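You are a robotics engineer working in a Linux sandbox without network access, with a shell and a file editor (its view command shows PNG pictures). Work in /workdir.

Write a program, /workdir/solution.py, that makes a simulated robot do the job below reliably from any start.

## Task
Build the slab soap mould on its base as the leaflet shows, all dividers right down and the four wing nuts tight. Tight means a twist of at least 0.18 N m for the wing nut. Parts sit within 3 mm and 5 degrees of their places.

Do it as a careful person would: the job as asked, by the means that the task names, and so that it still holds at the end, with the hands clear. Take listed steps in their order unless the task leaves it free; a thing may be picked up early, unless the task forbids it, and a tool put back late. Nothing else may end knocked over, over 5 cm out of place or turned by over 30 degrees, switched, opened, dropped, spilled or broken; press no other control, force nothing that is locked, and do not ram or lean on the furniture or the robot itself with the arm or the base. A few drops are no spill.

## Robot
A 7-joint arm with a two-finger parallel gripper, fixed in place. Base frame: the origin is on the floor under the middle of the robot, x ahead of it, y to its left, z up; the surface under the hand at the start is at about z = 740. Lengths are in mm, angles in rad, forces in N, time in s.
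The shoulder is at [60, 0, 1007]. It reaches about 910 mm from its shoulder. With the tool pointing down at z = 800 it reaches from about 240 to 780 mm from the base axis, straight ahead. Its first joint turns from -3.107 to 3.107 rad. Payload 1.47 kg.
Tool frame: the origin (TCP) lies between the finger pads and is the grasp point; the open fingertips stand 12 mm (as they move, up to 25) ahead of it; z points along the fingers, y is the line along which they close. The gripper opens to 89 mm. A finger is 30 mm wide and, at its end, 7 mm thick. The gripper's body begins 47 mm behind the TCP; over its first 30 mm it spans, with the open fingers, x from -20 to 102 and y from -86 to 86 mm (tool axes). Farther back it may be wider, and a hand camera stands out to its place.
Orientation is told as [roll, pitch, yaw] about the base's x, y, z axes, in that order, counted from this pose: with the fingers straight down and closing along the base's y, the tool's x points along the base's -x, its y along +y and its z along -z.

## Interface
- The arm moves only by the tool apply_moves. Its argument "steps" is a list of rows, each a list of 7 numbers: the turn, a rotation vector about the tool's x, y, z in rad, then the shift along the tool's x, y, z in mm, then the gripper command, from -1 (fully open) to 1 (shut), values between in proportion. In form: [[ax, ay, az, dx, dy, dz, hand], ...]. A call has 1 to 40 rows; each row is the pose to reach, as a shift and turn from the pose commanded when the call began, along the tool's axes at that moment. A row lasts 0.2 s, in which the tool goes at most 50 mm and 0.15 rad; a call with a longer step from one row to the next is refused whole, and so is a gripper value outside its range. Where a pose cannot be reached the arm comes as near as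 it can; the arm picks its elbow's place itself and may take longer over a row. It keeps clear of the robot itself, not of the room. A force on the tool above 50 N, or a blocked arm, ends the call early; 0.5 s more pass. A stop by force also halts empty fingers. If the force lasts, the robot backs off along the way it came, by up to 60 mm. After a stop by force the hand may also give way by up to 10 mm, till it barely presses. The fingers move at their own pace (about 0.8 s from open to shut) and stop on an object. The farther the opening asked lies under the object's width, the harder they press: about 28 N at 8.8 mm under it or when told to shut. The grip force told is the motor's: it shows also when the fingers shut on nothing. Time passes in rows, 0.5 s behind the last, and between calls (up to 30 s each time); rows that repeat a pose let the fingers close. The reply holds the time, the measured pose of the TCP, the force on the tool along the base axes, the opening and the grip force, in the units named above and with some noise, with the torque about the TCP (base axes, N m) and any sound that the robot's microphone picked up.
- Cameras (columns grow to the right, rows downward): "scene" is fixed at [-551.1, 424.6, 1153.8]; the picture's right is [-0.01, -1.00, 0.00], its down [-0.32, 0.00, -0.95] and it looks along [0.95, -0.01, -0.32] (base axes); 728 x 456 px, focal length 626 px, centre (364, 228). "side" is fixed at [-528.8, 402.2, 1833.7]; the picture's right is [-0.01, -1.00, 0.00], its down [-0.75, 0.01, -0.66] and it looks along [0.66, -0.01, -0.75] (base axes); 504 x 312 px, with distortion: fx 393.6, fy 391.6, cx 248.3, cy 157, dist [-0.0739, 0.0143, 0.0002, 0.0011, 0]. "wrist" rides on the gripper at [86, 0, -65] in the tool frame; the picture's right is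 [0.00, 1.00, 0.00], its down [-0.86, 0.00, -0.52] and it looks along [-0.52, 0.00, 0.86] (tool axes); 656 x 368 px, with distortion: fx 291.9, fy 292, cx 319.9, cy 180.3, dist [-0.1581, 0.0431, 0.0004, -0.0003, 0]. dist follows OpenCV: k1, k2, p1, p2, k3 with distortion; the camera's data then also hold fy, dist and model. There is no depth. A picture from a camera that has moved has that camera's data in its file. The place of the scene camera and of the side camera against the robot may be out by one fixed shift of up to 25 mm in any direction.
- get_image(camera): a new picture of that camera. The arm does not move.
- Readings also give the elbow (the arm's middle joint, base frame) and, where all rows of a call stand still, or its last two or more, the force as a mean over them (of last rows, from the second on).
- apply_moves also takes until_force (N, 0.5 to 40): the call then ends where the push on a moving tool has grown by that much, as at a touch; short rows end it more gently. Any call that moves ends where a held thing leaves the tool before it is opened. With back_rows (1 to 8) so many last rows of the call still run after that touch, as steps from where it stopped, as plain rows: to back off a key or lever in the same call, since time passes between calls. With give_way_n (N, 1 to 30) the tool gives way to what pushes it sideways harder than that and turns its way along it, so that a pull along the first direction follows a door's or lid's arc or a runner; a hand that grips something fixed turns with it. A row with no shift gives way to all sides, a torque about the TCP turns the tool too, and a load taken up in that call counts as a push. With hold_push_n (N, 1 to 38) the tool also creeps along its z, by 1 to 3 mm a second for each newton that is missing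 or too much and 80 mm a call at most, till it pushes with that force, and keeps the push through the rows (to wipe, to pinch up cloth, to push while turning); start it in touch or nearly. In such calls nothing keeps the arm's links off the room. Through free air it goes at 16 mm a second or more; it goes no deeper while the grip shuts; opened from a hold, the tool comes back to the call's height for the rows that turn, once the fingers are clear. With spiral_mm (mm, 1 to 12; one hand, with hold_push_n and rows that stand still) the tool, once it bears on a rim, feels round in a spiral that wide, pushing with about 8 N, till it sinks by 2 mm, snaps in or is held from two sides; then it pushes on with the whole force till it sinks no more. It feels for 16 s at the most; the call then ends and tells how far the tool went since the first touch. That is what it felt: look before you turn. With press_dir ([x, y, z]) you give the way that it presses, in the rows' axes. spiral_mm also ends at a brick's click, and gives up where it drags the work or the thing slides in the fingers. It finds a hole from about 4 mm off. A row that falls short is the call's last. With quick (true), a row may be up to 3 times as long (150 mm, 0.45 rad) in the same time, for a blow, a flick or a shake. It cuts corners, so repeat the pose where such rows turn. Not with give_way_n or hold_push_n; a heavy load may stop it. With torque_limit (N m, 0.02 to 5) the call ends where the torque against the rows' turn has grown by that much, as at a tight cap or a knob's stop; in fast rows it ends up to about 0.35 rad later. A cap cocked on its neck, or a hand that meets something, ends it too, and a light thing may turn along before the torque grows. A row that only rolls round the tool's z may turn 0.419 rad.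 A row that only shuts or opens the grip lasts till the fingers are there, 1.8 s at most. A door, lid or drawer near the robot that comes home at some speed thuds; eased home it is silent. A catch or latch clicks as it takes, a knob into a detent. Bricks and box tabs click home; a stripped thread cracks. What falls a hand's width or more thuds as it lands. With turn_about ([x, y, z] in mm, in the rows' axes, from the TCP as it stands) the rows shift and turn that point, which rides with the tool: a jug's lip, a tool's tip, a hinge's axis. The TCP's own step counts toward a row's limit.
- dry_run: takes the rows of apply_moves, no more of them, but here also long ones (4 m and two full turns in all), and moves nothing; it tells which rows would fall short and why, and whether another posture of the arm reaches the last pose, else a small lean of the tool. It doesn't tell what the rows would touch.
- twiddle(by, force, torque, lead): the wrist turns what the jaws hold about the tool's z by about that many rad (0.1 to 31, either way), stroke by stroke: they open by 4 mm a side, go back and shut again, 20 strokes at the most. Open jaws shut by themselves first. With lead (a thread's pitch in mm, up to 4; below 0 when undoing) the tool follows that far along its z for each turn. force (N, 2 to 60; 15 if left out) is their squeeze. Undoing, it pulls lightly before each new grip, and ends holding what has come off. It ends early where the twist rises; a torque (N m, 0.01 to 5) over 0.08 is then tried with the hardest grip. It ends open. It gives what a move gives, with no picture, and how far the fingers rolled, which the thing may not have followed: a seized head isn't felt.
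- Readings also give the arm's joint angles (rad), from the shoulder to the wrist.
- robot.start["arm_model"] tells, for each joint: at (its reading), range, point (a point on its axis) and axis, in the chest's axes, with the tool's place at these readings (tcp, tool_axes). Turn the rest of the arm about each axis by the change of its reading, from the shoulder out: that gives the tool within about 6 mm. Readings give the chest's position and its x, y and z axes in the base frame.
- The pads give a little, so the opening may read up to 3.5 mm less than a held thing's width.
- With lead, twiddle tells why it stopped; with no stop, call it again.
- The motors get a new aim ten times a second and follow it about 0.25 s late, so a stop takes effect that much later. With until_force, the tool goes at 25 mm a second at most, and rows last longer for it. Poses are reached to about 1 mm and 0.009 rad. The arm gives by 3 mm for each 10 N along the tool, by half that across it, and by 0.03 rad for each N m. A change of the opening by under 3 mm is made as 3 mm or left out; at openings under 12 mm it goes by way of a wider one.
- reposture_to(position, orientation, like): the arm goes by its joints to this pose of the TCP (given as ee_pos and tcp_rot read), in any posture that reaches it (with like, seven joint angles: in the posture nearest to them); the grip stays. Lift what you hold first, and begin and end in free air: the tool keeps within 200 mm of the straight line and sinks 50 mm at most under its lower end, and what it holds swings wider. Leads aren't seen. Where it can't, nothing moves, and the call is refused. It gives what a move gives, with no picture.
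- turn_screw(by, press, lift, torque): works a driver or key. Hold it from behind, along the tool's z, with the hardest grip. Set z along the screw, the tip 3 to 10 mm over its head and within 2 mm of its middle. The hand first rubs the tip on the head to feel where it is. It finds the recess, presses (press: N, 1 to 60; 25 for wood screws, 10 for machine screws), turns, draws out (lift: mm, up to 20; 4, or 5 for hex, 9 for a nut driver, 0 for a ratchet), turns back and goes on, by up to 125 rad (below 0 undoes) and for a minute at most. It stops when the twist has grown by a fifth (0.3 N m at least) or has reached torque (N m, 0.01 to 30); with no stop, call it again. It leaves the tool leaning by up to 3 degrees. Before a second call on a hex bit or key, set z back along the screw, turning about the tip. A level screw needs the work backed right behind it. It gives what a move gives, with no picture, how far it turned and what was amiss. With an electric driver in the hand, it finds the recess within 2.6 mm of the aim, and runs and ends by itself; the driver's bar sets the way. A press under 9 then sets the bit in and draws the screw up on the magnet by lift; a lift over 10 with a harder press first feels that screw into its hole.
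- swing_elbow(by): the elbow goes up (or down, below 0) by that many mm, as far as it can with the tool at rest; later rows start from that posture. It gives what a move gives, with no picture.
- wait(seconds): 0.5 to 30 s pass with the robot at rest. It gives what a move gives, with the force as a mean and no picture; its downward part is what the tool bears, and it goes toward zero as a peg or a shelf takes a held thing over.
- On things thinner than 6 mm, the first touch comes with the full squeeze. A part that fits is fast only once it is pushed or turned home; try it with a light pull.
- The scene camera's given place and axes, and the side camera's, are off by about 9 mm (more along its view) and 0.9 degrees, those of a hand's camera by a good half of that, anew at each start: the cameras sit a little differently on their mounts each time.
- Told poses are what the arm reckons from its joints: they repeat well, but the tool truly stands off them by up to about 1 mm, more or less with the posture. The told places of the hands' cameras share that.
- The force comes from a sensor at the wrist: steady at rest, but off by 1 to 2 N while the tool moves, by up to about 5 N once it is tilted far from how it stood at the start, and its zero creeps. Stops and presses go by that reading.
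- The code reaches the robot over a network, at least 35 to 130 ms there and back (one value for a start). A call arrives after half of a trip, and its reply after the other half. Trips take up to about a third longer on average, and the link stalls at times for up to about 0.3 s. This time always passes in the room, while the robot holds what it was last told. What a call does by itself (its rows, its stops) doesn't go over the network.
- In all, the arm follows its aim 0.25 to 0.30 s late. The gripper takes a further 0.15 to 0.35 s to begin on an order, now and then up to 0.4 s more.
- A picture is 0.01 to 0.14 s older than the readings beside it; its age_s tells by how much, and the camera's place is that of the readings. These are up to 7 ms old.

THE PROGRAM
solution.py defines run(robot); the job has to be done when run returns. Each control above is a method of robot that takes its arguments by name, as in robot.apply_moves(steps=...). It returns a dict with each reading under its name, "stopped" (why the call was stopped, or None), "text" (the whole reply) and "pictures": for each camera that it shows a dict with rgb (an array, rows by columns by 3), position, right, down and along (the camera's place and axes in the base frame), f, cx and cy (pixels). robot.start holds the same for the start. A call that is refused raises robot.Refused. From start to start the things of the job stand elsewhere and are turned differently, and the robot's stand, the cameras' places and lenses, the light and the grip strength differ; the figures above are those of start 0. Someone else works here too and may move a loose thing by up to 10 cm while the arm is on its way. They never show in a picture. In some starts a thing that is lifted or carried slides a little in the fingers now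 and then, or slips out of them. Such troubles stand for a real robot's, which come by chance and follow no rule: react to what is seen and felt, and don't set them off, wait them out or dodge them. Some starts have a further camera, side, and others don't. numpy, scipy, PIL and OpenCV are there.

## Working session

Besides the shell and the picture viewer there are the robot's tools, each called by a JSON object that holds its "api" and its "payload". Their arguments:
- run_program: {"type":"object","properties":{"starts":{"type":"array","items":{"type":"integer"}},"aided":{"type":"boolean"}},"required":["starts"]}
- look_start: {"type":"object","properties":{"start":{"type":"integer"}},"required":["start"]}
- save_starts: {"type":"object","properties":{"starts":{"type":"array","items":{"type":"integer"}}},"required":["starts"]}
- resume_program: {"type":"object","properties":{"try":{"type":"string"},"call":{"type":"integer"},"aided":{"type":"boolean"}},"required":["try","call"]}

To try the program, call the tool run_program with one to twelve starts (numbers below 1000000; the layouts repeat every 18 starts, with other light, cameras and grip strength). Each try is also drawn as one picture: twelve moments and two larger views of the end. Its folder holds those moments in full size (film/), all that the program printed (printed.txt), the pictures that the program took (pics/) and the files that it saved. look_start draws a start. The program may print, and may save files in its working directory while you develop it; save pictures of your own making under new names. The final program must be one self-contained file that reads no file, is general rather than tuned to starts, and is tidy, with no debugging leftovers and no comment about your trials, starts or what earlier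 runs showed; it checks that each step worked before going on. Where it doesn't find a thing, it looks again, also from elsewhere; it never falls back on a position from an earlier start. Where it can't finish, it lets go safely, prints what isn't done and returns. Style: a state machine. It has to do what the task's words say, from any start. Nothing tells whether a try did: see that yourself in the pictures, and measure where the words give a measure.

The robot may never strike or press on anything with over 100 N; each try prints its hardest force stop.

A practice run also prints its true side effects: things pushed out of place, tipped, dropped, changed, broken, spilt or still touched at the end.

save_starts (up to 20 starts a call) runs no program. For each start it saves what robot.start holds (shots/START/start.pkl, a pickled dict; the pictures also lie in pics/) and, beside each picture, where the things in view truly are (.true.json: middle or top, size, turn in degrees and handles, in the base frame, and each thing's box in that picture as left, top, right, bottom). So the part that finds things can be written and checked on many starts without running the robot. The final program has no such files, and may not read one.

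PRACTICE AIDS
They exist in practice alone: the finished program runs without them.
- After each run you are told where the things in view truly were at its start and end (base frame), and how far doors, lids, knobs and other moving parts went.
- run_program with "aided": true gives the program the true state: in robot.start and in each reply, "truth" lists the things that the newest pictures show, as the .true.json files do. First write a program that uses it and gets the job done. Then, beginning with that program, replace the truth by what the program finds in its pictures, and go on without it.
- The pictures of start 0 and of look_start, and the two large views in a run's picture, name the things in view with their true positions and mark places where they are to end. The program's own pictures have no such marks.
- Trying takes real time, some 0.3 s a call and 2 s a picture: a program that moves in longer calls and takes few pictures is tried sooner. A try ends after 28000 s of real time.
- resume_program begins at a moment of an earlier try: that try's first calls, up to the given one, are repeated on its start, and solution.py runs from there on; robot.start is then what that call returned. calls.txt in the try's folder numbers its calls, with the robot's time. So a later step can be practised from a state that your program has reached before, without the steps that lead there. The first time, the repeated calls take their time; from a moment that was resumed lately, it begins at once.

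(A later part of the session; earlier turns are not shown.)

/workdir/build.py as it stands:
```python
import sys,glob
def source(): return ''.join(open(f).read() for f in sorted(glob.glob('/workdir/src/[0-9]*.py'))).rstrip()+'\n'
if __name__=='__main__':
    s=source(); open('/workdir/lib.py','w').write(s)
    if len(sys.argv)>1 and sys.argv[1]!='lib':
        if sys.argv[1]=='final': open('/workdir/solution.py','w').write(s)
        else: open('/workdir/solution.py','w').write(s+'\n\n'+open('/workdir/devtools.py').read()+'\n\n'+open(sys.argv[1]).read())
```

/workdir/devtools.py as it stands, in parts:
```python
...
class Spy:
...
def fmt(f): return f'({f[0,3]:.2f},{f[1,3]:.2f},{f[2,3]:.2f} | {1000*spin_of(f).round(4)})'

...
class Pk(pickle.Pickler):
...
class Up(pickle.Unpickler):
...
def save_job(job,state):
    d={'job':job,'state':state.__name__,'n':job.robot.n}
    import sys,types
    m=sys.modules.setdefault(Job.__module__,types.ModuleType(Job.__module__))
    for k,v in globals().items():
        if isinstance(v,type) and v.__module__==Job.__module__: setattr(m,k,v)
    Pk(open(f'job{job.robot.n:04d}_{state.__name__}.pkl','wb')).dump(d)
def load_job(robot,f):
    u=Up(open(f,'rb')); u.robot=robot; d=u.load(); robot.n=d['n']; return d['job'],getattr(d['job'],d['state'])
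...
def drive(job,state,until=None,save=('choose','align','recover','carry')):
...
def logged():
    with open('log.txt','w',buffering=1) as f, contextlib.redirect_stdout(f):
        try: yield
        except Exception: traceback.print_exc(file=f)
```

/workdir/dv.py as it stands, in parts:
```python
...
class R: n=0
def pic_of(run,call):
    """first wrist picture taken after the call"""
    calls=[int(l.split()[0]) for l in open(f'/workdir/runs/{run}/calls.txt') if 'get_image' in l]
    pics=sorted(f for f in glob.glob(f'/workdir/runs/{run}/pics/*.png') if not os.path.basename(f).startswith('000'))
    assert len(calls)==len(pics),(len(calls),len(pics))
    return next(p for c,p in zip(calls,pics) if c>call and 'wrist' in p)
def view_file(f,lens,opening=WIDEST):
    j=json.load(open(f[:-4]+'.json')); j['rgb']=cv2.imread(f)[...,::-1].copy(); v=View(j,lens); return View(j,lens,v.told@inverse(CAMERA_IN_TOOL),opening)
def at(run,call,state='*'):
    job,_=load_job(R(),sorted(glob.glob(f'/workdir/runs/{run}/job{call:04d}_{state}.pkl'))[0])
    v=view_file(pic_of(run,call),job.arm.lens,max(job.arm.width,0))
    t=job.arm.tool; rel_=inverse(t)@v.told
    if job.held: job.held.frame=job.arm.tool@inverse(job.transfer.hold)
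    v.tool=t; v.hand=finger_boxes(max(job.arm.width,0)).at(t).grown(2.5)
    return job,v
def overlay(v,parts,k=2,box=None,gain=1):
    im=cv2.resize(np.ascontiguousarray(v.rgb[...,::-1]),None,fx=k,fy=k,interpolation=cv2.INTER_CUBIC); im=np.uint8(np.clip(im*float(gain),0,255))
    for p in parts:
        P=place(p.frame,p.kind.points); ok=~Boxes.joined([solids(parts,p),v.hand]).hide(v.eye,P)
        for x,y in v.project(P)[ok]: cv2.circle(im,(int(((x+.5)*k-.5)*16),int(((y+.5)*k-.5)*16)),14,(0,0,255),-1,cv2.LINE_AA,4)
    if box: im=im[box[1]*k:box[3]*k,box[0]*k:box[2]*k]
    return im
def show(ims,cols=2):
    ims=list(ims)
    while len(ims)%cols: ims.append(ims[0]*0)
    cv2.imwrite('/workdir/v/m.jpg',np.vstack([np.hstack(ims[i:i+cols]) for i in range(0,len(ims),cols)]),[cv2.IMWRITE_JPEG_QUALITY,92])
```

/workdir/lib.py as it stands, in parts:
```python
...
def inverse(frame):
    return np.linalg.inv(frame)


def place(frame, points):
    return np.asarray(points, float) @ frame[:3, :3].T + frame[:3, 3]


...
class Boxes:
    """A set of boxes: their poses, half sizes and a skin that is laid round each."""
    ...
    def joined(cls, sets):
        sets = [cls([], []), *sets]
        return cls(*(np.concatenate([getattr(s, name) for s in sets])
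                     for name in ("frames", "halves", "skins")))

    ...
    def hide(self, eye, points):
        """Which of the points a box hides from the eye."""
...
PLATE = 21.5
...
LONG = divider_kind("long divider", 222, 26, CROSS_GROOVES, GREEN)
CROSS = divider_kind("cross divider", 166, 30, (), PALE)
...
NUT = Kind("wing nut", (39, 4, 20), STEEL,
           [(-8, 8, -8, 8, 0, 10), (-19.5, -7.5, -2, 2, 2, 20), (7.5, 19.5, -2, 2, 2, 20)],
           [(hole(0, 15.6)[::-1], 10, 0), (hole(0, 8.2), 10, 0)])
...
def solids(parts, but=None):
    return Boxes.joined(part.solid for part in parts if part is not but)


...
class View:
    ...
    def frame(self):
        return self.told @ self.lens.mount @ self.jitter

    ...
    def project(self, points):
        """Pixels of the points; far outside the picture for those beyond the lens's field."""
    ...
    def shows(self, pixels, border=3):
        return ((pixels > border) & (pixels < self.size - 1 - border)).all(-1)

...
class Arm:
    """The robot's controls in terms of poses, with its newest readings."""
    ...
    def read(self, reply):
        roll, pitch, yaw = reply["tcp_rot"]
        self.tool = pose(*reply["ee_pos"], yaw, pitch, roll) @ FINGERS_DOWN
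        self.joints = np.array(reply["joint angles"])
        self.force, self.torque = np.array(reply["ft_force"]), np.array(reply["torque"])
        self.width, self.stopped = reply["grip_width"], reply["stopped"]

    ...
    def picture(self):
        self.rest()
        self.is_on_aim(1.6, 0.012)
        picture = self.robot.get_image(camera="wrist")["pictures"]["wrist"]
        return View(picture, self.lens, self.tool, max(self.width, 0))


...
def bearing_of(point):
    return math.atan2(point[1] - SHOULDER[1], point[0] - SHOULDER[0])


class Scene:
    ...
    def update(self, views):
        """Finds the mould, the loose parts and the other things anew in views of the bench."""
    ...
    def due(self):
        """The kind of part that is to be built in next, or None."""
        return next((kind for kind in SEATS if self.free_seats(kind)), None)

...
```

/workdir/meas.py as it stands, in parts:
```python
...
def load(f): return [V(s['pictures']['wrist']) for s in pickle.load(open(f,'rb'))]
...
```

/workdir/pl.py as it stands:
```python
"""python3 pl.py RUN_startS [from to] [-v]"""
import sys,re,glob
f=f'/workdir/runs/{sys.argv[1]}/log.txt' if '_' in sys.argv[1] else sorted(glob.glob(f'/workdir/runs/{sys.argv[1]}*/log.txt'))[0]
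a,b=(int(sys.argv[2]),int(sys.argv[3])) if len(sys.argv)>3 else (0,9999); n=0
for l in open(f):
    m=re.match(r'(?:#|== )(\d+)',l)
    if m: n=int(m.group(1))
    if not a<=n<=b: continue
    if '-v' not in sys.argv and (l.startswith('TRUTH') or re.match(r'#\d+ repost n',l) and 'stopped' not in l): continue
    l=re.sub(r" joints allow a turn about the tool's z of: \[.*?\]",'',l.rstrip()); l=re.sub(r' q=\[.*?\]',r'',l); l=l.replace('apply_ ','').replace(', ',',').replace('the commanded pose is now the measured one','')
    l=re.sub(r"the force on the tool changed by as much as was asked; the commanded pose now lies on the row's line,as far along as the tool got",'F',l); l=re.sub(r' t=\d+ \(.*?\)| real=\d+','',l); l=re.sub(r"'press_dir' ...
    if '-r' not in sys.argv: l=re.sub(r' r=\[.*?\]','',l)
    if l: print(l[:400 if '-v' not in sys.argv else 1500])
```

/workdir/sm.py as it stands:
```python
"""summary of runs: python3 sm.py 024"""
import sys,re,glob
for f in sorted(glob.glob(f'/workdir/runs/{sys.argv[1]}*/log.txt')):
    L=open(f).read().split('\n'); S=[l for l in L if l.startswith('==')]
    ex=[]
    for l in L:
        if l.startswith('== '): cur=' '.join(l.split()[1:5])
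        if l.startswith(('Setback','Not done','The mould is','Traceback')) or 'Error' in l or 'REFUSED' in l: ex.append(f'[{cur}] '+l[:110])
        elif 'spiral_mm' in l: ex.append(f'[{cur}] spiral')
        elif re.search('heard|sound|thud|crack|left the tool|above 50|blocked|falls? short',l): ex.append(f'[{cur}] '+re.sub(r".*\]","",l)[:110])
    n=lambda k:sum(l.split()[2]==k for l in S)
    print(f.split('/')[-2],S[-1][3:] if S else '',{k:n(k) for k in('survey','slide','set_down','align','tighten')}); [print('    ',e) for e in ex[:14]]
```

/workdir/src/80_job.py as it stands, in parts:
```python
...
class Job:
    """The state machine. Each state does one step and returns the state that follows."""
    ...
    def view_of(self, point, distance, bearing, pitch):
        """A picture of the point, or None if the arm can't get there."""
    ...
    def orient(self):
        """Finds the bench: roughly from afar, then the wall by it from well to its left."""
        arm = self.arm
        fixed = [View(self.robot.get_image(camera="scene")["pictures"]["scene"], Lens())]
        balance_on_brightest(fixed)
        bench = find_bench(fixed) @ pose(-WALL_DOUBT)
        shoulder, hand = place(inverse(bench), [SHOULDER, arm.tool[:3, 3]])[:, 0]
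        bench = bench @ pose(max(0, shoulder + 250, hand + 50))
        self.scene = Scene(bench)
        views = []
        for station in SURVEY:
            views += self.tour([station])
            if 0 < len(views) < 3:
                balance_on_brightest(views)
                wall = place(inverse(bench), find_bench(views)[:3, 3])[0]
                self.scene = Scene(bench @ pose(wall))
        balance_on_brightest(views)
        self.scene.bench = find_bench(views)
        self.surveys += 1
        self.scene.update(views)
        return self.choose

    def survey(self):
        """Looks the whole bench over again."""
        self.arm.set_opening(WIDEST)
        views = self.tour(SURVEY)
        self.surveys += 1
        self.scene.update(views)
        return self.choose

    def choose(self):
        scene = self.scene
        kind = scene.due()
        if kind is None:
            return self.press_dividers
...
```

View /workdir/v/m.jpg

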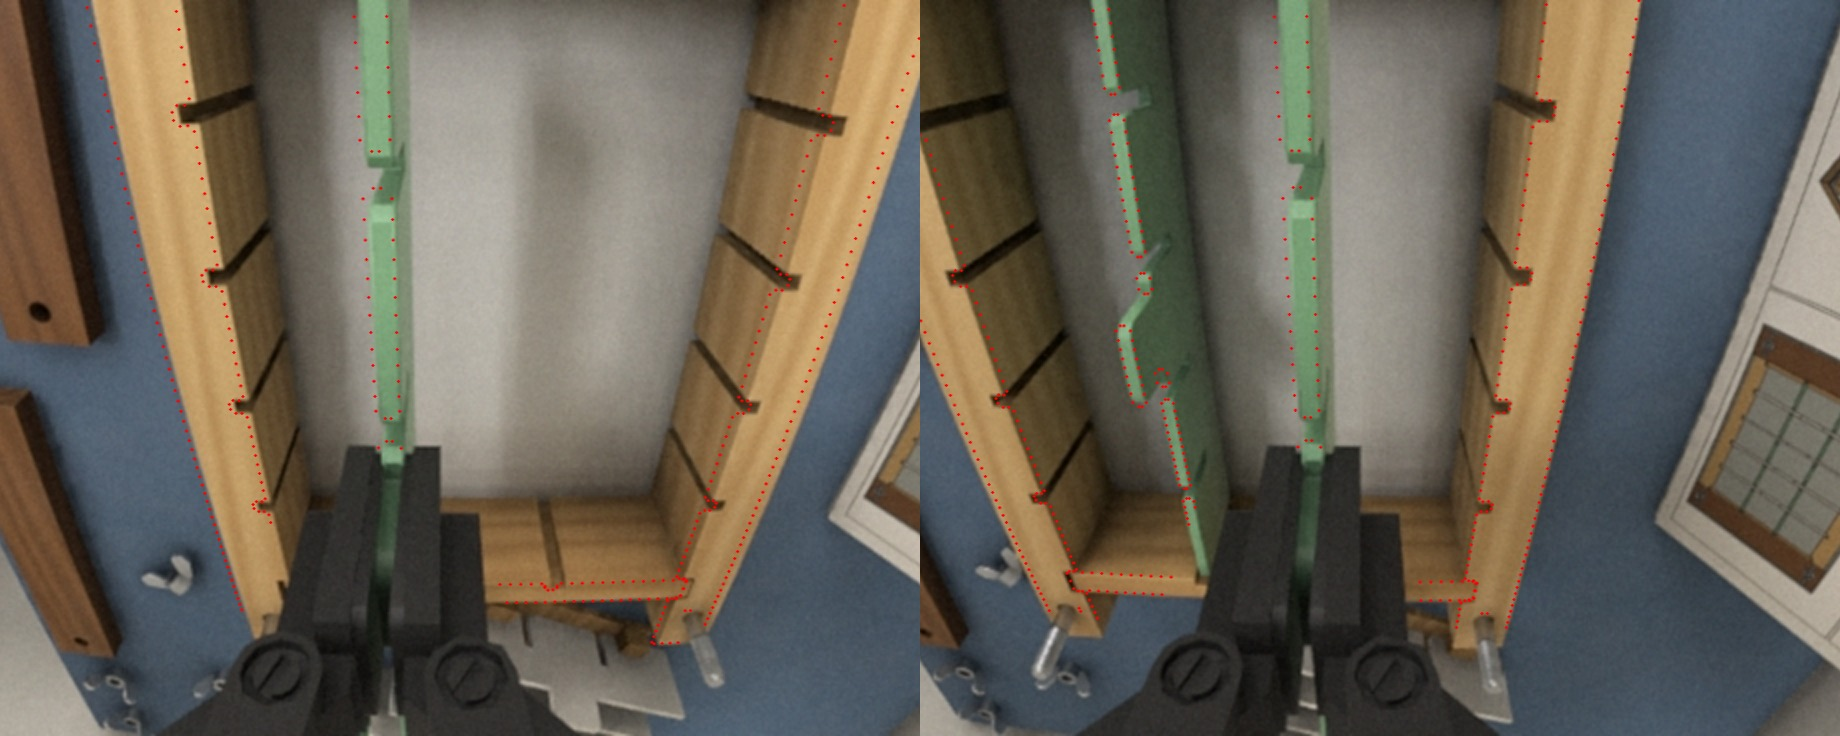

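```bash
cd /workdir; cp -r src src_v2; python3 - <<'E'
def sub(f,a,b,n=1):
    s=open(f).read(); assert s.count(a)>=1,(f,a); open(f,'w').write(s.replace(a,b,n))
f='src/80_job.py'
sub(f,'''        self.scene.update(views)
        return self.choose

    def survey''','''        self.scene.update(views)
        self.views = views
        return self.calibrate

    def calibrate(self):
        """Learns closely how the camera sits, from near views with the hand turned all round."""
        scene = self.scene
        middle = place(scene.base.frame, [0, 0, PLATE + 15])
        near = [self.view_of(middle, 167, bearing_of(middle) + turn, 0.0)
                for turn in (-2.3, -0.8, 0.8, 2.3)]
        parts = [part for part in scene.parts if part.kind is not NUT]
        calibrate(parts, self.views + [view for view in near if view], (4, 2, 1.2, 1.2))
        return self.choose

    def survey''')
E
cat > x_c.py <<'E'
def run(robot):
    with logged():
        robot=Spy(robot,False); robot.loud='all'; job=Job(robot)
        g=Job.grasp
        so=Arm.set_opening
        def set_opening(s,o):
            so(s,o)
            if o==0 and job.transfer.part.seat is None: 
                save_job(job,job.grasp); s.picture()
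        Arm.set_opening=set_opening
        c=calibrate
        def cal2(p,v,n):
            print('before',fmt(v[0].lens.mount)); 
            if len(p)>1: Pk(open('cal.pkl','wb')).dump((p,v))
            t=time.time(); r=c(p,v,n); print('after',fmt(v[0].lens.mount),r,time.time()-t,len(v)); return r
        globals()['calibrate']=cal2
        drive(job,job.orient,lambda j,s:j.setbacks>=2 or (j.scene and j.scene.base and j.scene.due() is NUT),save=('calibrate','choose','align','recover','carry','release'))
E
python3 build.py x_c.py
```

```text
(no output)
```

{"api": "run_program", "payload": {"starts": [9,13], "aided": true}}

```text
start 9: the program ran to its end; ended at 595 s after 306 calls; force stops 0; side effects: none; picture: runs/026_start9/film.png
truly, at the start (base frame, mm): mould base middle [395.0, 406.0, 791.0], turned -42.0 degrees; side board middle [242.0, 528.0, 765.0], turned -137.0 degrees; end board middle [155.0, 604.0, 765.0], turned -140.0 degrees; clamp bar middle [221.0, 313.0, 747.0], turned -135.0 degrees; side board middle [225.0, 598.0, 765.0], turned -133.0 degrees; end board middle [125.0, 685.0, 765.0], turned -135.0 degrees; clamp bar middle [360.0, 104.0, 747.0], turned 45.0 degrees; long divider middle [659.0, 175.0, 779.0], turned 23.0 degrees; long divider middle [671.0, 145.0, 779.0], turned 23.0 degrees; cross divider middle [608.0, 292.0, 779.0], turned 23.0 degrees; cross divider middle [620.0, 263.0, 779.0], turned 23.0 degrees; cross divider middle [633.0, 234.0, 779.0], turned 23.0 degrees; cross divider middle [646.0, 204.0, 779.0], turned 23.0 degrees; wing nut middle [469.0, 1.0, 750.0], turned 18.0 degrees; wing nut middle [511.0, -47.0, 750.0], turned 6.0 degrees; wing nut middle [424.0, 147.0, 748.0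], turned -94.0 degrees
truly, at the end (base frame, mm): mould base middle [405.0, 396.0, 791.0], turned -40.0 degrees; side board middle [348.0, 327.0, 787.0], turned -40.0 degrees; end board middle [494.0, 324.0, 787.0], turned 50.0 degrees; clamp bar middle [221.0, 313.0, 747.0], turned -135.0 degrees; side board middle [463.0, 466.0, 787.0], turned 140.0 degrees; end board middle [317.0, 469.0, 787.0], turned -130.0 degrees; clamp bar middle [360.0, 104.0, 747.0], turned 45.0 degrees; long divider middle [423.0, 417.0, 795.0], turned -39.0 degrees; long divider middle [389.0, 375.0, 795.0], turned -39.0 degrees; cross divider middle [608.0, 292.0, 779.0], turned 23.0 degrees; cross divider middle [423.0, 382.0, 795.0], turned 51.0 degrees; cross divider middle [647.0, 238.0, 779.0], turned 24.0 degrees; cross divider middle [389.0, 410.0, 795.0], turned 50.0 degrees; wing nut middle [469.0, 1.0, 750.0], turned 18.0 degrees; wing nut middle [511.0, -47.0, 750.0], turned 6.0 degrees; wing nut middle [424.0, 147.0, 748.0], turned -94.0 degrees

start 13: the program ran to its end; ended at 569 s after 347 calls; force stops 0; side effects: none; picture: runs/026_start13/film.png
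truly, at the start (base frame, mm): mould base middle [396.0, 560.0, 791.0], turned -48.0 degrees; side board middle [195.0, 642.0, 765.0], turned -134.0 degrees; end board middle [89.0, 705.0, 765.0], turned -136.0 degrees; clamp bar middle [213.0, 466.0, 747.0], turned 47.0 degrees; side board middle [180.0, 733.0, 765.0], turned -134.0 degrees; end board middle [104.0, 818.0, 765.0], turned -131.0 degrees; clamp bar middle [379.0, 267.0, 747.0], turned 49.0 degrees; long divider middle [692.0, 326.0, 779.0], turned 36.0 degrees; long divider middle [711.0, 300.0, 779.0], turned 36.0 degrees; cross divider middle [617.0, 430.0, 779.0], turned 36.0 degrees; cross divider middle [636.0, 404.0, 779.0], turned 36.0 degrees; cross divider middle [655.0, 378.0, 779.0], turned 36.0 degrees; cross divider middle [673.0, 352.0, 779.0], turned 36.0 degrees; wing nut middle [483.0, 290.0, 750.0], turned 6.0 degrees; wing nut middle [580.0, 178.0, 748.0], turned 178.0 degrees; wing nut middle [512.0, 187.0, 750.0], turned 38.0 degrees
truly, at the end (base frame, mm): mould base middle [380.0, 547.0, 791.0], turned -49.0 degrees; side board middle [447.0, 606.0, 787.0], turned 131.0 degrees; end board middle [454.0, 462.0, 787.0], turned 41.0 degrees; clamp bar middle [291.0, 648.0, 819.0], turned 131.0 degrees; side board middle [312.0, 488.0, 787.0], turned -49.0 degrees; end board middle [304.0, 633.0, 787.0], turned -139.0 degrees; clamp bar middle [467.0, 446.0, 819.0], turned 131.0 degrees; long divider middle [399.0, 565.0, 795.0], turned -49.0 degrees; long divider middle [359.0, 530.0, 795.0], turned -49.0 degrees; cross divider middle [336.0, 597.0, 795.0], turned 41.0 degrees; cross divider middle [365.0, 564.0, 795.0], turned 41.0 degrees; cross divider middle [423.0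, 497.0, 795.0], turned 41.0 degrees; cross divider middle [394.0, 531.0, 795.0], turned 41.0 degrees; wing nut middle [483.0, 290.0, 750.0], turned 6.0 degrees; wing nut middle [580.0, 178.0, 748.0], turned 178.0 degrees; wing nut middle [512.0, 187.0, 750.0], turned 38.0 degrees
```

```bash
cd /workdir; python3 sm.py 026; cat > fl.sh <<'E'
python3 pl.py $1 ${2:-0} ${3:-9999} | grep -E "fit|^(before|after|Setback)|== .*(align|release|survey|approach)|spiral" | sed -E 's/   fit //; s/-?0\.00/0/g; s/ (board|divider)?x1//; s/ t=[0-9]+//; s/.*spiral_mm.*/SPIRAL/' | cut -c1-110 | awk '/^== .* approach/{print ""} {printf "%s; ", $0}' | sed -E 's/== [0-9]+ (align|release) [a-z ]*/\U\1/g' | cut -c1-600
E
bash fl.sh 026_start9; echo; bash fl.sh 026_start13
```

```text
026_start13 347 choose clamp bar t=569 real=308 {'survey': 0, 'slide': 2, 'set_down': 0, 'align': 12, 'tighten': 0}
     [229 carry cross divider] #231 reposture_to REFUSED it found no way there; nothing moved [385. 522. 899.] [ 0.75  0.57  0.35  1.48 -0.21
026_start9 305 recover cross divider t=584 real=378 {'survey': 1, 'slide': 0, 'set_down': 1, 'align': 11, 'tighten': 0}
     [110 insert end board] spiral
     [110 insert end board] spiral
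     [110 insert end board] spiral
     [209 insert cross divider] spiral
     [255 insert cross divider] spiral
     [255 insert cross divider] spiral
     [255 insert cross divider] spiral
     [263 align cross divider] Setback in align: the mould is not where it was
     [272 survey cross divider] Setback in survey: the mould is not to be seen
before (0,0,0 | [0. 0. 0.]); after (8.43,0.18,4.30 | [ 3.5  0.6 -4. ]) 0.07554912883862783 0.364013671875 10; before (8.43,0.18,4.30 | [ 3.5  0.6 -4. ]); after (8.30,-0.25,3.92 | [ 2.9  0.5 -5. ]) 0.12351477612089803 5.347336769104004 14; 
== 55 approach side board; side 1.00 [-0.08 0.16 0 | 0 -0 0]; ALIGN; side 0.96 [-0.09 0.18 0.46 | -2 2 3]; side 0.96 [0.01 0.01 0.01 | 0 -0 0]; side 0.96 [-0.08 0.18 0.46 | -2 2 3]; side 0.96 [0.01 0.02 0.01 | 0 -0 0]; basex1 1.00 [0.08 0.81 0 | 0 -0 5]; RELEASE; side 0.96 [0.19 -0.16 0 | 0 -0 -3]; 
== 75 approach side board; side 0.96 [0.64 0.23 0 | -0 -0 0]; ALIGN; side 0.98 [-1.21 0.12 0.34 | -2 2 -1]; side 0.98 [0 -0.01 0.01 | -0 -0 0]; side 0.98 [-1.22 0.13 0.34 | -2 2 -1]; side 0.98 [0 -0.01 0 | -0 0 0]; basex2 1.00 [-0.65 -1.25 0 | -0 0 -0]; RELEASE; side 0.96 [0.15 -0.43 0 | 0 -0 -2]; 
== 95 approach end board; end 0.93 [-0.32 0.47 0 | -0 -0 1]; ALIGN; end 0.65 [-1.30 0.13 -0.29 | -2 20 0]; end 0.65 [-0.22 0.01 -0.11 | -0 4 0]; end 0.64 [1.46 0.16 0.92 | -2 -34 1]; end 0.66 [0.06 0.03 0.04 | -0 -1 1]; basex3 0.94 [0.06 0.70 0 | -0 -0 2]; side 0.95 [-0.63 0.18 0 | -0 -0 -2]; side 0.99 [0.12 0.32 0 | 0 -0 -1]; SPIRAL; SPIRAL; SPIRAL; ALIGN; end 0.36 [-0.74 0.16 -1.45 | -2 -30 -1]; end 0.39 [0.47 0.02 0.25 | -0 -9 0]; end 0.59 [4.78 0.23 4.46 | -3 -160 1]; end 0.64 [0.30 0.02 0.27 | -0 -7 1]; basex3 0.80 [0.24 1.23 0 | 0 0 -2]; side 1.00 [-0.02 -1.54 0 | 0 0 -0]; side 0.96 [0.3
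== 126 approach end board; end 0.88 [-1.06 0.08 0 | 0 0 -1]; ALIGN; end 0.62 [0.25 -0.07 -0.25 | 1 -2 -0]; end 0.62 [-0.06 -0.01 -0.11 | 0 2 -0]; end 0.60 [0.52 -0.01 0.15 | 0 -9 2]; end 0.60 [0.10 0.02 0.09 | -0 -2 1]; basex4 0.94 [0.13 -1.13 0 | -0 -0 1]; side 0.97 [0.16 0.01 0 | -0 -0 -0]; side 0 [0 0 0 | -0 -0 0]; RELEASE; end 0.92 [0.34 0.33 0 | -0 0 -3]; 
== 148 approach long divider; long 0.89 [-1.58 0.43 0 | -0 -0 1]; ALIGN; long 0.77 [1.07 -0.19 0.23 | 2 -15 -1]; long 0.79 [0.67 -0.03 0.07 | 0 -12 1]; long 0.80 [3.40 -0.15 0.80 | 2 -58 5]; long 0.78 [0.55 0.03 0.11 | -0 -10 2]; basex5 0.87 [0.19 0.80 0 | -0 0 -1]; end 0.56 [0.02 -0.03 0 | 0 -0 -0]; end 0 [0 0 0 | 0 -0 0]; RELEASE; long 0.86 [-0.24 0.43 0 | -0 -0 -4]; 
== 170 approach long divider; long 0.91 [-1.44 0.41 0 | -0 -0 1]; ALIGN; long 0.69 [0.61 -0.31 0.02 | 4 -14 0]; long 0.73 [0.56 -0.08 0.04 | 1 -9 -1]; long 0.80 [2.46 -0.32 0.37 | 4 -46 3]; long 0.87 [0.46 -0.01 0.04 | 0 -8 1]; basex6 0.89 [0.70 -0.40 0 | 0 -0 1]; end 0.96 [0 -0.17 0 | 0 -0 -0]; end 0 [0 0 0 | -0 -0 -0]; RELEASE; long 0.81 [-0.52 0.66 0 | -0 -0 -4]; 
== 192 approach cross divider; cross 0.88 [-1.84 0.35 0 | -0 -0 1]; ALIGN; cross 0.52 [-0.09 0.26 -0.78 | -3 6 0]; cross 0.57 [-0.01 0.04 0.05 | -1 5 0]; cross 0.64 [0.44 0.18 -1.94 | -2 28 -2]; cross 0.64 [-0.18 0.03 0.21 | -0 3 -0]; basex7 0.69 [0.29 0.18 0 | -0 -0 -2]; side 0.89 [-0.98 0.31 0 | -0 -0 2]; side 0.99 [0.20 0.09 0 | 0 -0 2]; SPIRAL; RELEASE; cross 0.85 [-0.42 -0.01 0 | -0 -0 4]; 
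== 217 approach cross divider; cross 0.86 [-0.84 0.38 0 | -0 -0 1]; ALIGN; cross 0.67 [0.17 0.23 -0.90 | -3 4 1]; cross 0.67 [-0.01 0.02 0.01 | -0 0 0]; cross 0.67 [0.19 0.13 -2.29 | -2 17 -1]; cross 0.65 [-0.23 0.02 0.12 | -0 -1 0]; basex8 0.68 [0.02 -0.72 0 | 0 0 -3]; side 1.00 [0.13 0.63 0 | -0 -0 4]; side 0.98 [0.19 -0.61 0 | 0 0 3]; RELEASE; cross 0.95 [-0.63 -0.13 0 | -0 -0 3]; 
== 238 approach cross divider; cross 0.87 [-1.69 0.47 0 | -0 0 1]; ALIGN; cross 0.46 [-2.70 0.19 -2.05 | -2 -15 2]; cross 0.50 [-1.85 0.01 0.06 | -1 2 0]; cross 0.46 [-0.08 0.07 -3.71 | -1 4 -0]; cross 0.46 [-0.02 0.01 0.04 | -0 1 -0]; basex9 0.67 [-0.27 0.29 0 | -0 0 2]; side 1.00 [0.01 -0.34 0 | 0 0 -2]; side 0.98 [0 0.22 0 | 0 -0 -1]; SPIRAL; SPIRAL; SPIRAL; ALIGN; cross 0.63 [-1.49 0.35 -1.08 | -3 -45 -10]; cross 0.63 [-0.11 -0.03 0.31 | 0 -1 -2]; cross 0.72 [1.14 0.21 0.33 | -3 -210 -5]; cross 0.74 [0.04 -0.03 0.42 | -1 -4 -0]; basex9 0.29 [-1.00 0.23 0 | -0 -0 0]; Setback in align: the m

before (0,0,0 | [0. 0. 0.]); after (5.06,-4.57,1.37 | [  8.6 -12.8  -5.7]) 0.08003586998737795 0.4121246337890625 10; before (5.06,-4.57,1.37 | [  8.6 -12.8  -5.7]); after (4.88,-4.43,0.69 | [  9.1 -12.5  -5.8]) 0.12944609347541822 5.3126304149627686 14; 
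== 53 approach side board; side 1.00 [0.03 0.40 0 | 0 -0 -0]; ALIGN; side 1.00 [0.26 -0.13 0.22 | 2 -1 -1]; side 1.00 [-0.01 0.01 0 | 0 0 -0]; side 1.00 [0.26 -0.13 0.22 | 2 -2 -1]; side 1.00 [-0.01 0.01 -0.01 | 0 0 -0]; basex1 1.00 [0.33 0.22 0 | 0 -0 -0]; RELEASE; side 0.98 [0.46 0.12 0 | 0 -0 1]; 
== 73 approach side board; basex2 0.97 [0.16 -0.15 0 | 0 -0 -0]; basex2 0.89 [-0.63 0.56 0 | 0 -0 -2]; 
== 85 approach side board; side 1.00 [-0.12 0.38 0 | 0 0 -1]; ALIGN; side 0.98 [0.22 -0.09 0.37 | 1 2 -1]; side 0.98 [-0.01 -0.01 0 | -0 0 -0]; side 0.98 [0.22 -0.09 0.38 | 1 2 -1]; side 0.98 [-0.01 -0.01 -0.01 | -0 0 -0]; basex2 0.99 [-0.35 -0.66 0 | -0 0 1]; RELEASE; side 0.95 [0.22 -0.56 0 | 0 -0 1]; 
== 106 approach end board; end 0.82 [-1.00 0.35 0 | 0 0 -1]; ALIGN; end 0.74 [0.03 -0.10 0.25 | 1 11 -0]; end 0.74 [-0.01 -0.01 0.01 | -0 0 -0]; end 0.74 [0.01 -0.10 0.27 | 1 12 -0]; end 0.74 [0 -0.01 0 | -0 -0 -0]; basex3 0.99 [0.26 0.63 0 | 0 0 0]; side 1.00 [0.01 0.02 0 | 0 -0 0]; side 0.64 [-0.18 0.15 0 | -0 -0 -0]; RELEASE; end 0.95 [-0.31 -0.03 0 | 0 -0 -2]; 
== 128 approach end board; end 0.95 [-0.11 0.45 0 | 0 -0 0]; ALIGN; end 0.88 [-0.57 0.06 -0.55 | -1 9 1]; end 0.86 [-0.10 0.03 -0.06 | -0 2 1]; end 0.86 [-0.70 0.05 -0.62 | -0 11 1]; end 0.86 [0.02 0.03 0.01 | -0 -0 1]; basex4 0.82 [-0.05 -0.20 0 | 0 0 -2]; side 0.91 [0.01 -0.06 0 | 0 0 1]; side 0.94 [0.23 -0.59 0 | 0 -0 -2]; RELEASE; end 0.86 [0.59 0.79 0 | -0 0 -2]; 
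== 150 approach long divider; long 0.90 [0.01 -0.10 0 | -0 0 -0]; ALIGN; long 0.50 [-0.84 0.15 -0.62 | -2 6 -3]; long 0.56 [-0.35 0.09 0.06 | -1 7 -1]; long 0.54 [3.75 -0.33 7.16 | 4 -73 -7]; long 0.58 [0.20 -0.01 0.37 | 0 -3 -0]; basex5 0.95 [-0.18 -0.13 0 | -0 -0 1]; end 0.56 [0 -0.59 0 | 0 0 3]; end 0.48 [0 -0.43 0 | 0 -0 -1]; RELEASE; long 0.91 [0.14 0.38 0 | 0 -0 1]; 
== 171 approach long divider; long 0.89 [0.15 -0.01 0 | -0 0 -1]; ALIGN; long 0.58 [-0.76 0.20 0.13 | -2 3 -2]; long 0.58 [-0.21 0.08 0.08 | -1 5 -1]; long 0.60 [-0.57 0.20 0.11 | -2 -1 -3]; long 0.58 [-0.22 0.09 0.06 | -1 5 -1]; basex6 0.87 [-0.27 -0.17 0 | -0 -0 1]; end 0.76 [0 -0.75 0 | 0 -0 -1]; end 0.28 [0 -0.20 0 | 0 0 1]; RELEASE; long 0.94 [0.22 0.55 0 | 0 -0 1]; 
== 193 approach cross divider; cross 0.92 [-0.12 -0.09 0 | -0 -0 -0]; ALIGN; cross 0.57 [0.36 0.25 -0.94 | -3 -1 0]; cross 0.57 [0 0.02 -0.10 | -0 0 0]; cross 0.57 [-0.44 0.14 -3.00 | -2 18 -1]; cross 0.57 [-0.13 0.01 0.10 | -0 2 0]; basex7 0.88 [-0.10 0.38 0 | 0 -0 -1]; side 1.00 [-0.02 0.06 0 | 0 0 -1]; side 0.98 [-0.07 -0.03 0 | 0 -0 2]; RELEASE; cross 0.90 [0.25 -0.28 0 | -0 0 1]; 
== 216 approach cross divider; cross 0.87 [-0.11 0.14 0 | -0 -0 -0]; ALIGN; cross 0.52 [-0.26 0.15 -0.41 | -2 2 1]; cross 0.52 [-0.06 0.02 0 | -0 1 0]; cross 0.52 [-1.01 0.09 -2.25 | 0 19 -0]; cross 0.52 [-0.03 0 0.02 | -0 1 0]; basex8 0.84 [0.39 0.01 0 | 0 0 0]; side 0.94 [-0.20 0.03 0 | 0 0 0]; side 0.91 [0.12 -0.20 0 | 0 -0 1]; RELEASE; cross 0.90 [0.57 0.01 0 | -0 0 -3]; 
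== 244 approach cross divider; cross 0.90 [0.33 -0.22 0 | 0 -0 -1]; ALIGN; cross 0.61 [-0.13 0.15 -0.88 | -2 -5 1]; cross 0.61 [0.02 0.01 -0.16 | -0 -0 1]; cross 0.63 [-0.98 0.02 -3.07 | -1 14 0]; cross 0.61 [-0.11 0.01 0.07 | -0 2 0]; basex9 0.88 [0.05 -0.02 0 | 0 -0 0]; side 0.99 [0.16 0.01 0 | 0 0 -0]; side 0.91 [0.01 -0.31 0 | 0 -0 0]; RELEASE; cross 0.88 [0.41 0.73 0 | -0 0 -1]; 
== 268 approach cross divider; cross 0.90 [-0.27 -0.15 0 | -0 -0 -1]; ALIGN; cross 0.74 [0.53 0.12 -1.16 | -1 -6 1]; cross 0.72 [0.11 -0.01 -0.34 | 0 -2 0]; cross 0.74 [-0.62 -0.02 -3.54 | -1 19 -1]; cross 0.72 [-0.01 0 -0.10 | 0 0 -0]; basex10 0.86 [0.10 -0.08 0 | -0 0 0]; side 0.99 [0.09 0.08 0 | 0 -0 0]; side 0.92 [-0.45 0.01 0 | 0 0 -1]; RELEASE; cross 0.86 [0.01 0.41 0 | -0 -0 -1]; 
== 290 approach clamp bar; clamp barx1 0.99 [0.44 0.13 0 | 0 -0 -0]; ALIGN; clamp barx1 0.96 [0.05 0.45 -0.26 | -1 -4 -1]; clamp barx1 0.95 [0.02 0.02 0.03 | 0 -1 0]; clamp barx1 0.96 [0.05 0.45 -0.26 | -1 -4 -1]; clamp barx1 0.95 [0.01 0.02 0.04 | 0 -1 0]; basex11 0.90 [-0.89 -0.01 0 | 0 0 1]; RELEASE; clamp barx1 0.60 [0.56 -0.38 0 | 0 -0 -2]; 
== 312 approach side board; basex12 0.85 [0.86 0.03 0 | 0 -0 -1]; basex12 0.74 [0.34 -1.66 0 | 0 -0 -5]; 
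== 325 approach clamp bar; clamp barx1 0.96 [-0.39 -0.15 0 | 0 0 1]; ALIGN; clamp barx1 0.89 [0.40 0.07 -0.35 | -0 -3 1]; clamp barx1 0.89 [0 0 -0.02 | -0 0 0]; clamp barx1 0.89 [0.40 0.07 -0.35 | -0 -3 1]; clamp barx1 0.91 [-0.03 0.02 -0.09 | -0 2 0]; basex12 0.84 [-0.13 -0.06 0 | -0 0 -0]; RELEASE; clamp barx1 0.83 [0.86 0.40 0 | -0 -0 1]; 
```

```bash
cd /workdir; ls runs/026_start9/*_grasp.pkl runs/026_start9/*_align.pkl | xargs -n1 basename | tr '\n' ' '; cat > q16.py <<'E'
exec(open('dv.py').read())
ims=[]
run='026_start9'
G=sorted(glob.glob(f'runs/{run}/*_grasp.pkl')); A=sorted(glob.glob(f'runs/{run}/*_align.pkl'))
for k in (2,4,6):
    c=int(G[k][-14:-10]); job,v=at(run,c,'grasp'); ims.append(overlay(v,[job.transfer.part],3,(255,0,345,368)))
    c=min(int(a[-14:-10]) for a in A if int(a[-14:-10])>c); job,v=at(run,c,'align'); ims.append(overlay(v,[job.held],3,(255,0,345,368)))
show(ims,6)
E
python3 q16.py
```

```text
job0062_grasp.pkl job0067_align.pkl job0082_grasp.pkl job0087_align.pkl job0103_grasp.pkl job0108_align.pkl job0118_align.pkl job0134_grasp.pkl job0140_align.pkl job0156_grasp.pkl job0162_align.pkl job0178_grasp.pkl job0184_align.pkl job0200_grasp.pkl job0207_align.pkl job0224_grasp.pkl job0230_align.pkl job0248_grasp.pkl job0253_align.pkl job0263_align.pkl 
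```

View /workdir/v/m.jpg

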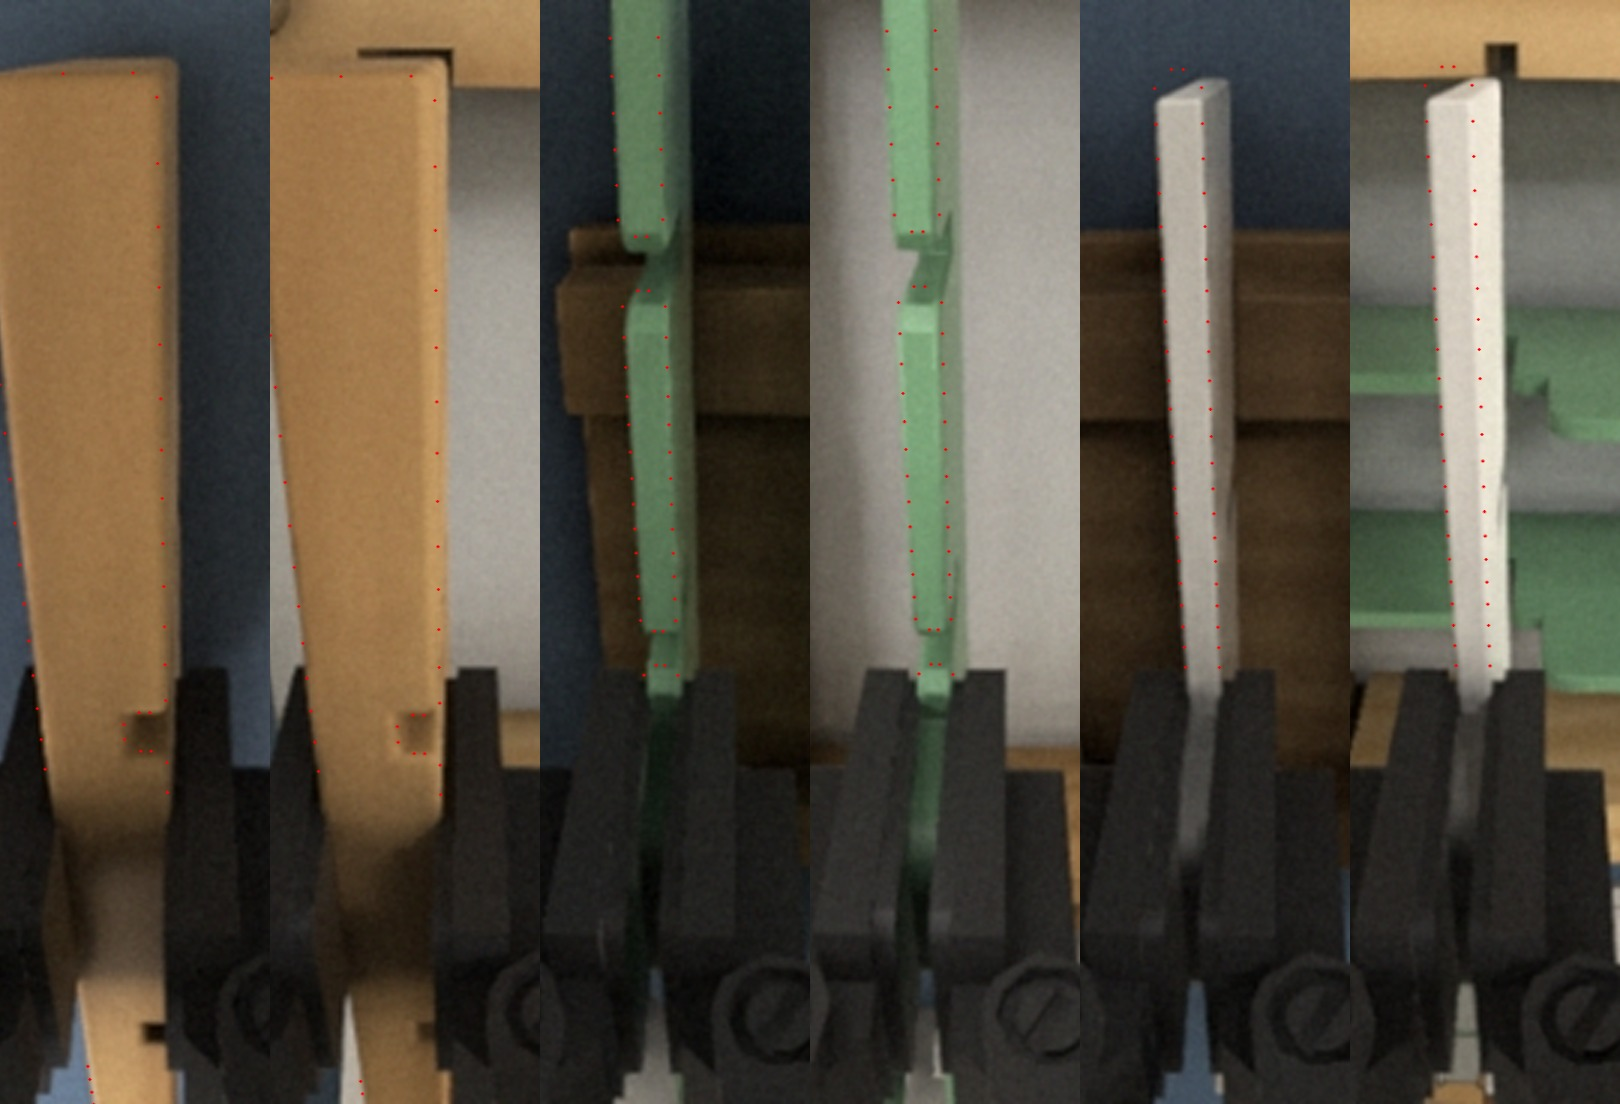

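```bash
cd /workdir; python3 - <<'E'
import json
for t in json.load(open('shots/9/pics/000_scene.true.json')) if __import__('os').path.exists('shots/9/pics/000_scene.true.json') else []: print(t['name'],t.get('size'))
E
ls shots/9 shots/9/pics 2>/dev/null | head -20; cat > q18.py <<'E'
exec(open('dv.py').read())
def face(v,p,x0,x1,side,k=7):
    x,z=np.meshgrid(np.arange(x0,x1,1/k),np.arange(72,-6,-1/k)); P=place(p.frame,np.dstack([x,np.full_like(x,side*2),z]))
    im=cv2.remap(np.ascontiguousarray(v.rgb[...,::-1]),v.project(P).astype(np.float32),None,cv2.INTER_CUBIC); im=np.uint8(np.clip(im*1.5,0,255))
    for q in p.kind.points:
        if q[1]*side>1.9: cv2.circle(im,(int((q[0]-x0)*k),int((72-q[2])*k)),1,(0,0,255),-1)
    for e in (-1,1):
        for zz in range(0,47,4): cv2.circle(im,(int((e*p.kind.size[0]/2-x0)*k),int((72-zz)*k)),1,(0,0,255),-1)
    return im
p,V=Up(open('runs/026_start9/cal.pkl','rb')).load(); calibrate(p,V,(2,1.2))
ims=[]
for kind in (LONG,CROSS):
    best=[]
    for q in p:
        if q.kind is kind:
            for v in V:
                e=place(inverse(q.frame),v.eye); s=np.sign(e[1]); pts=place(q.frame,[[x,2*s,z] for x in (-80,0,80) for z in (5,25,45)])
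                ok=(v.shows(v.project(pts))&~Boxes.joined([solids(p,q),v.hand]).hide(v.eye,pts)).mean()
                best.append((ok**3*abs(e[1])/np.linalg.norm(e)**2,q,v,s))
    best.sort(key=lambda b:-b[0]); ims+=[face(b[2],b[1],-118,118,b[3],5) for b in best[:2]]
show(ims,1)
E
python3 q18.py
```

```text
shots/9:
pics
start.pkl

shots/9/pics:
000_scene.json
000_scene.png
000_scene.true.json
000_side.json
000_side.png
000_side.true.json
000_wrist.json
000_wrist.png
000_wrist.true.jsonTraceback (most recent call last):
  File "<stdin>", line 2, in <module>
TypeError: string indices must be integers, not 'str'
```

View /workdir/v/m.jpg

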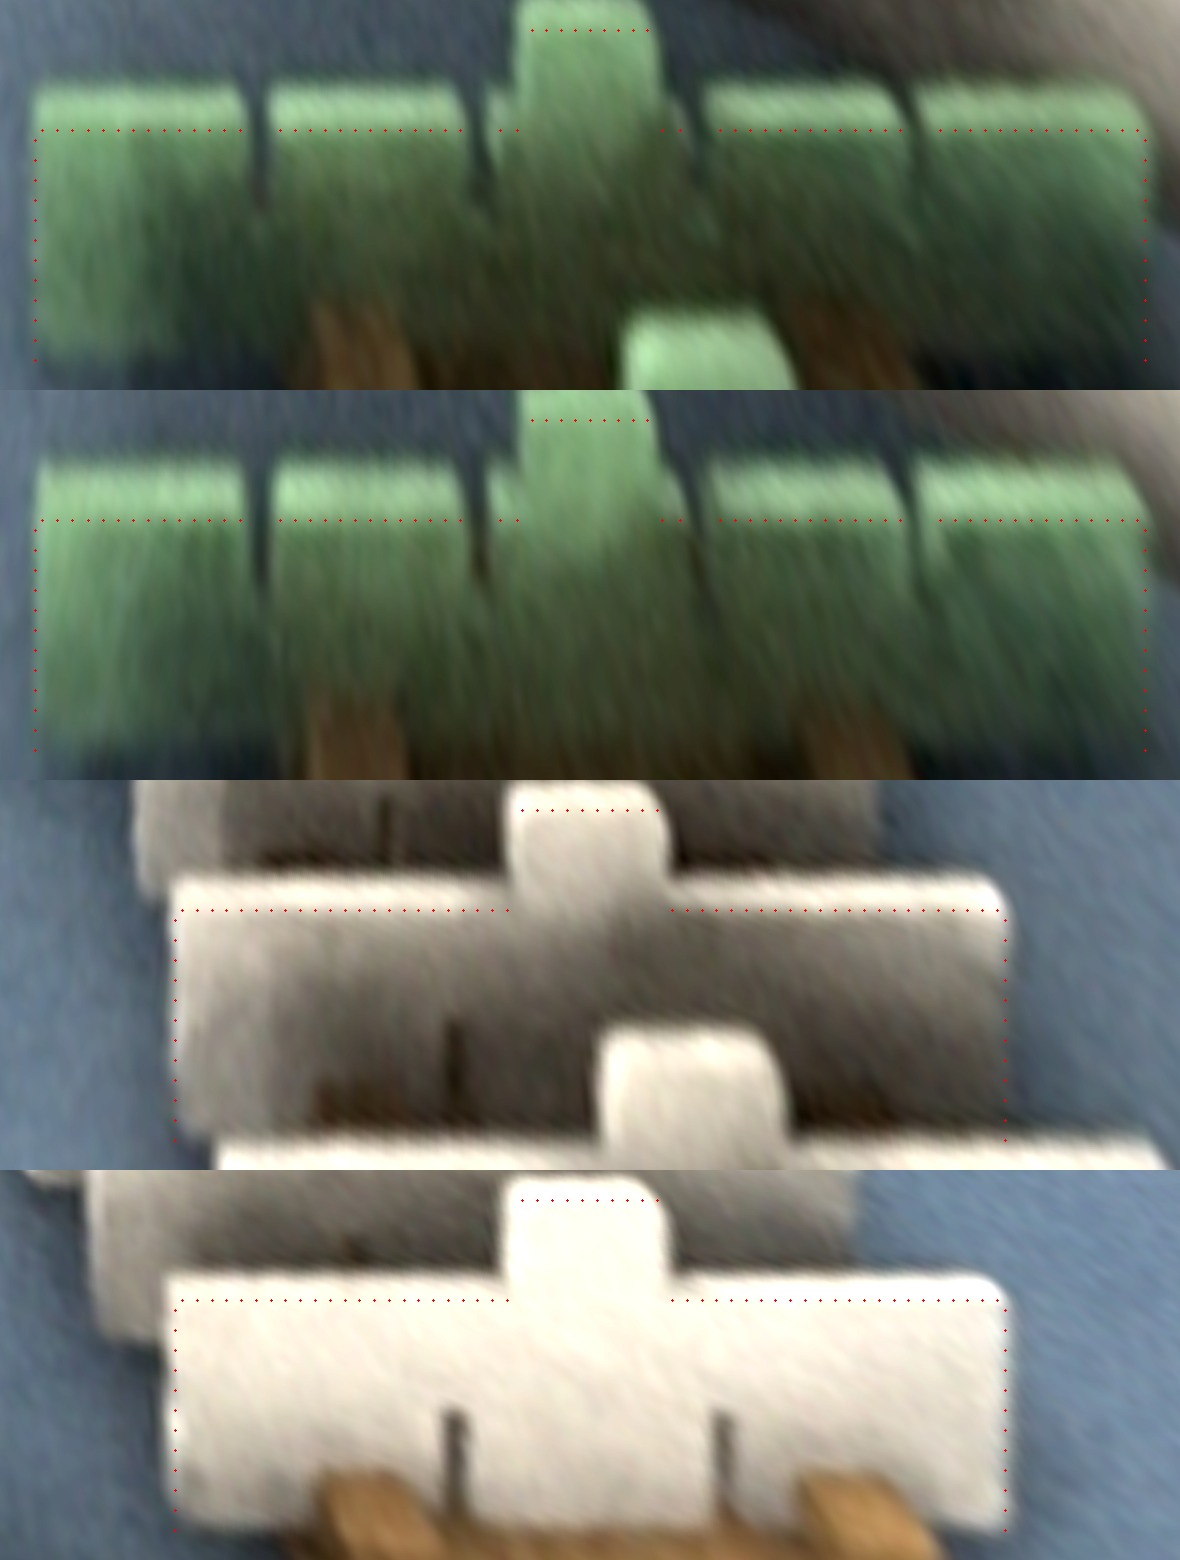

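```bash
cd /workdir; cat > q16.py <<'E'
exec(open('dv.py').read())
ims=[]
run='026_start9'
for c in (192,148):
    job,v=at(run,c,'choose'); sc=job.scene; g,_=load_job(R(),sorted(f for f in glob.glob(f'runs/{run}/*_grasp.pkl') if int(f[-14:-10])>c)[0])
    v=view_file(pic_of(run,c),job.arm.lens,15)
    ims.append(overlay(v,sc.loose,3,(190,0,420,368))); ims.append(overlay(v,[g.transfer.part],3,(260,0,350,368)))
    print(fmt(v.tool),fmt(g.arm.tool),fmt(g.transfer.part.frame),fmt(g.transfer.part.frame@g.transfer.grip.tool))
cv2.imwrite('v/m.jpg',np.hstack(ims))
E
python3 q16.py
```

```text
(619.72,262.81,876.12 | [  637.9 -3074.6     4.9]) (618.20,261.60,810.60 | [  637.7 -3074.6     3.7]) (618.34,261.82,746.05 | [ -0.   -0.  408.9]) (618.34,261.82,810.61 | [-637.8 3076.2   -0. ])
(671.07,145.09,874.85 | [  640.9 -3074.9    -0.5]) (669.90,144.70,810.30 | [-639.5 3075.8    0. ]) (669.73,144.57,745.85 | [ -0.   -0.  409.2]) (669.73,144.57,810.42 | [-638.3 3076.1   -0. ])
```

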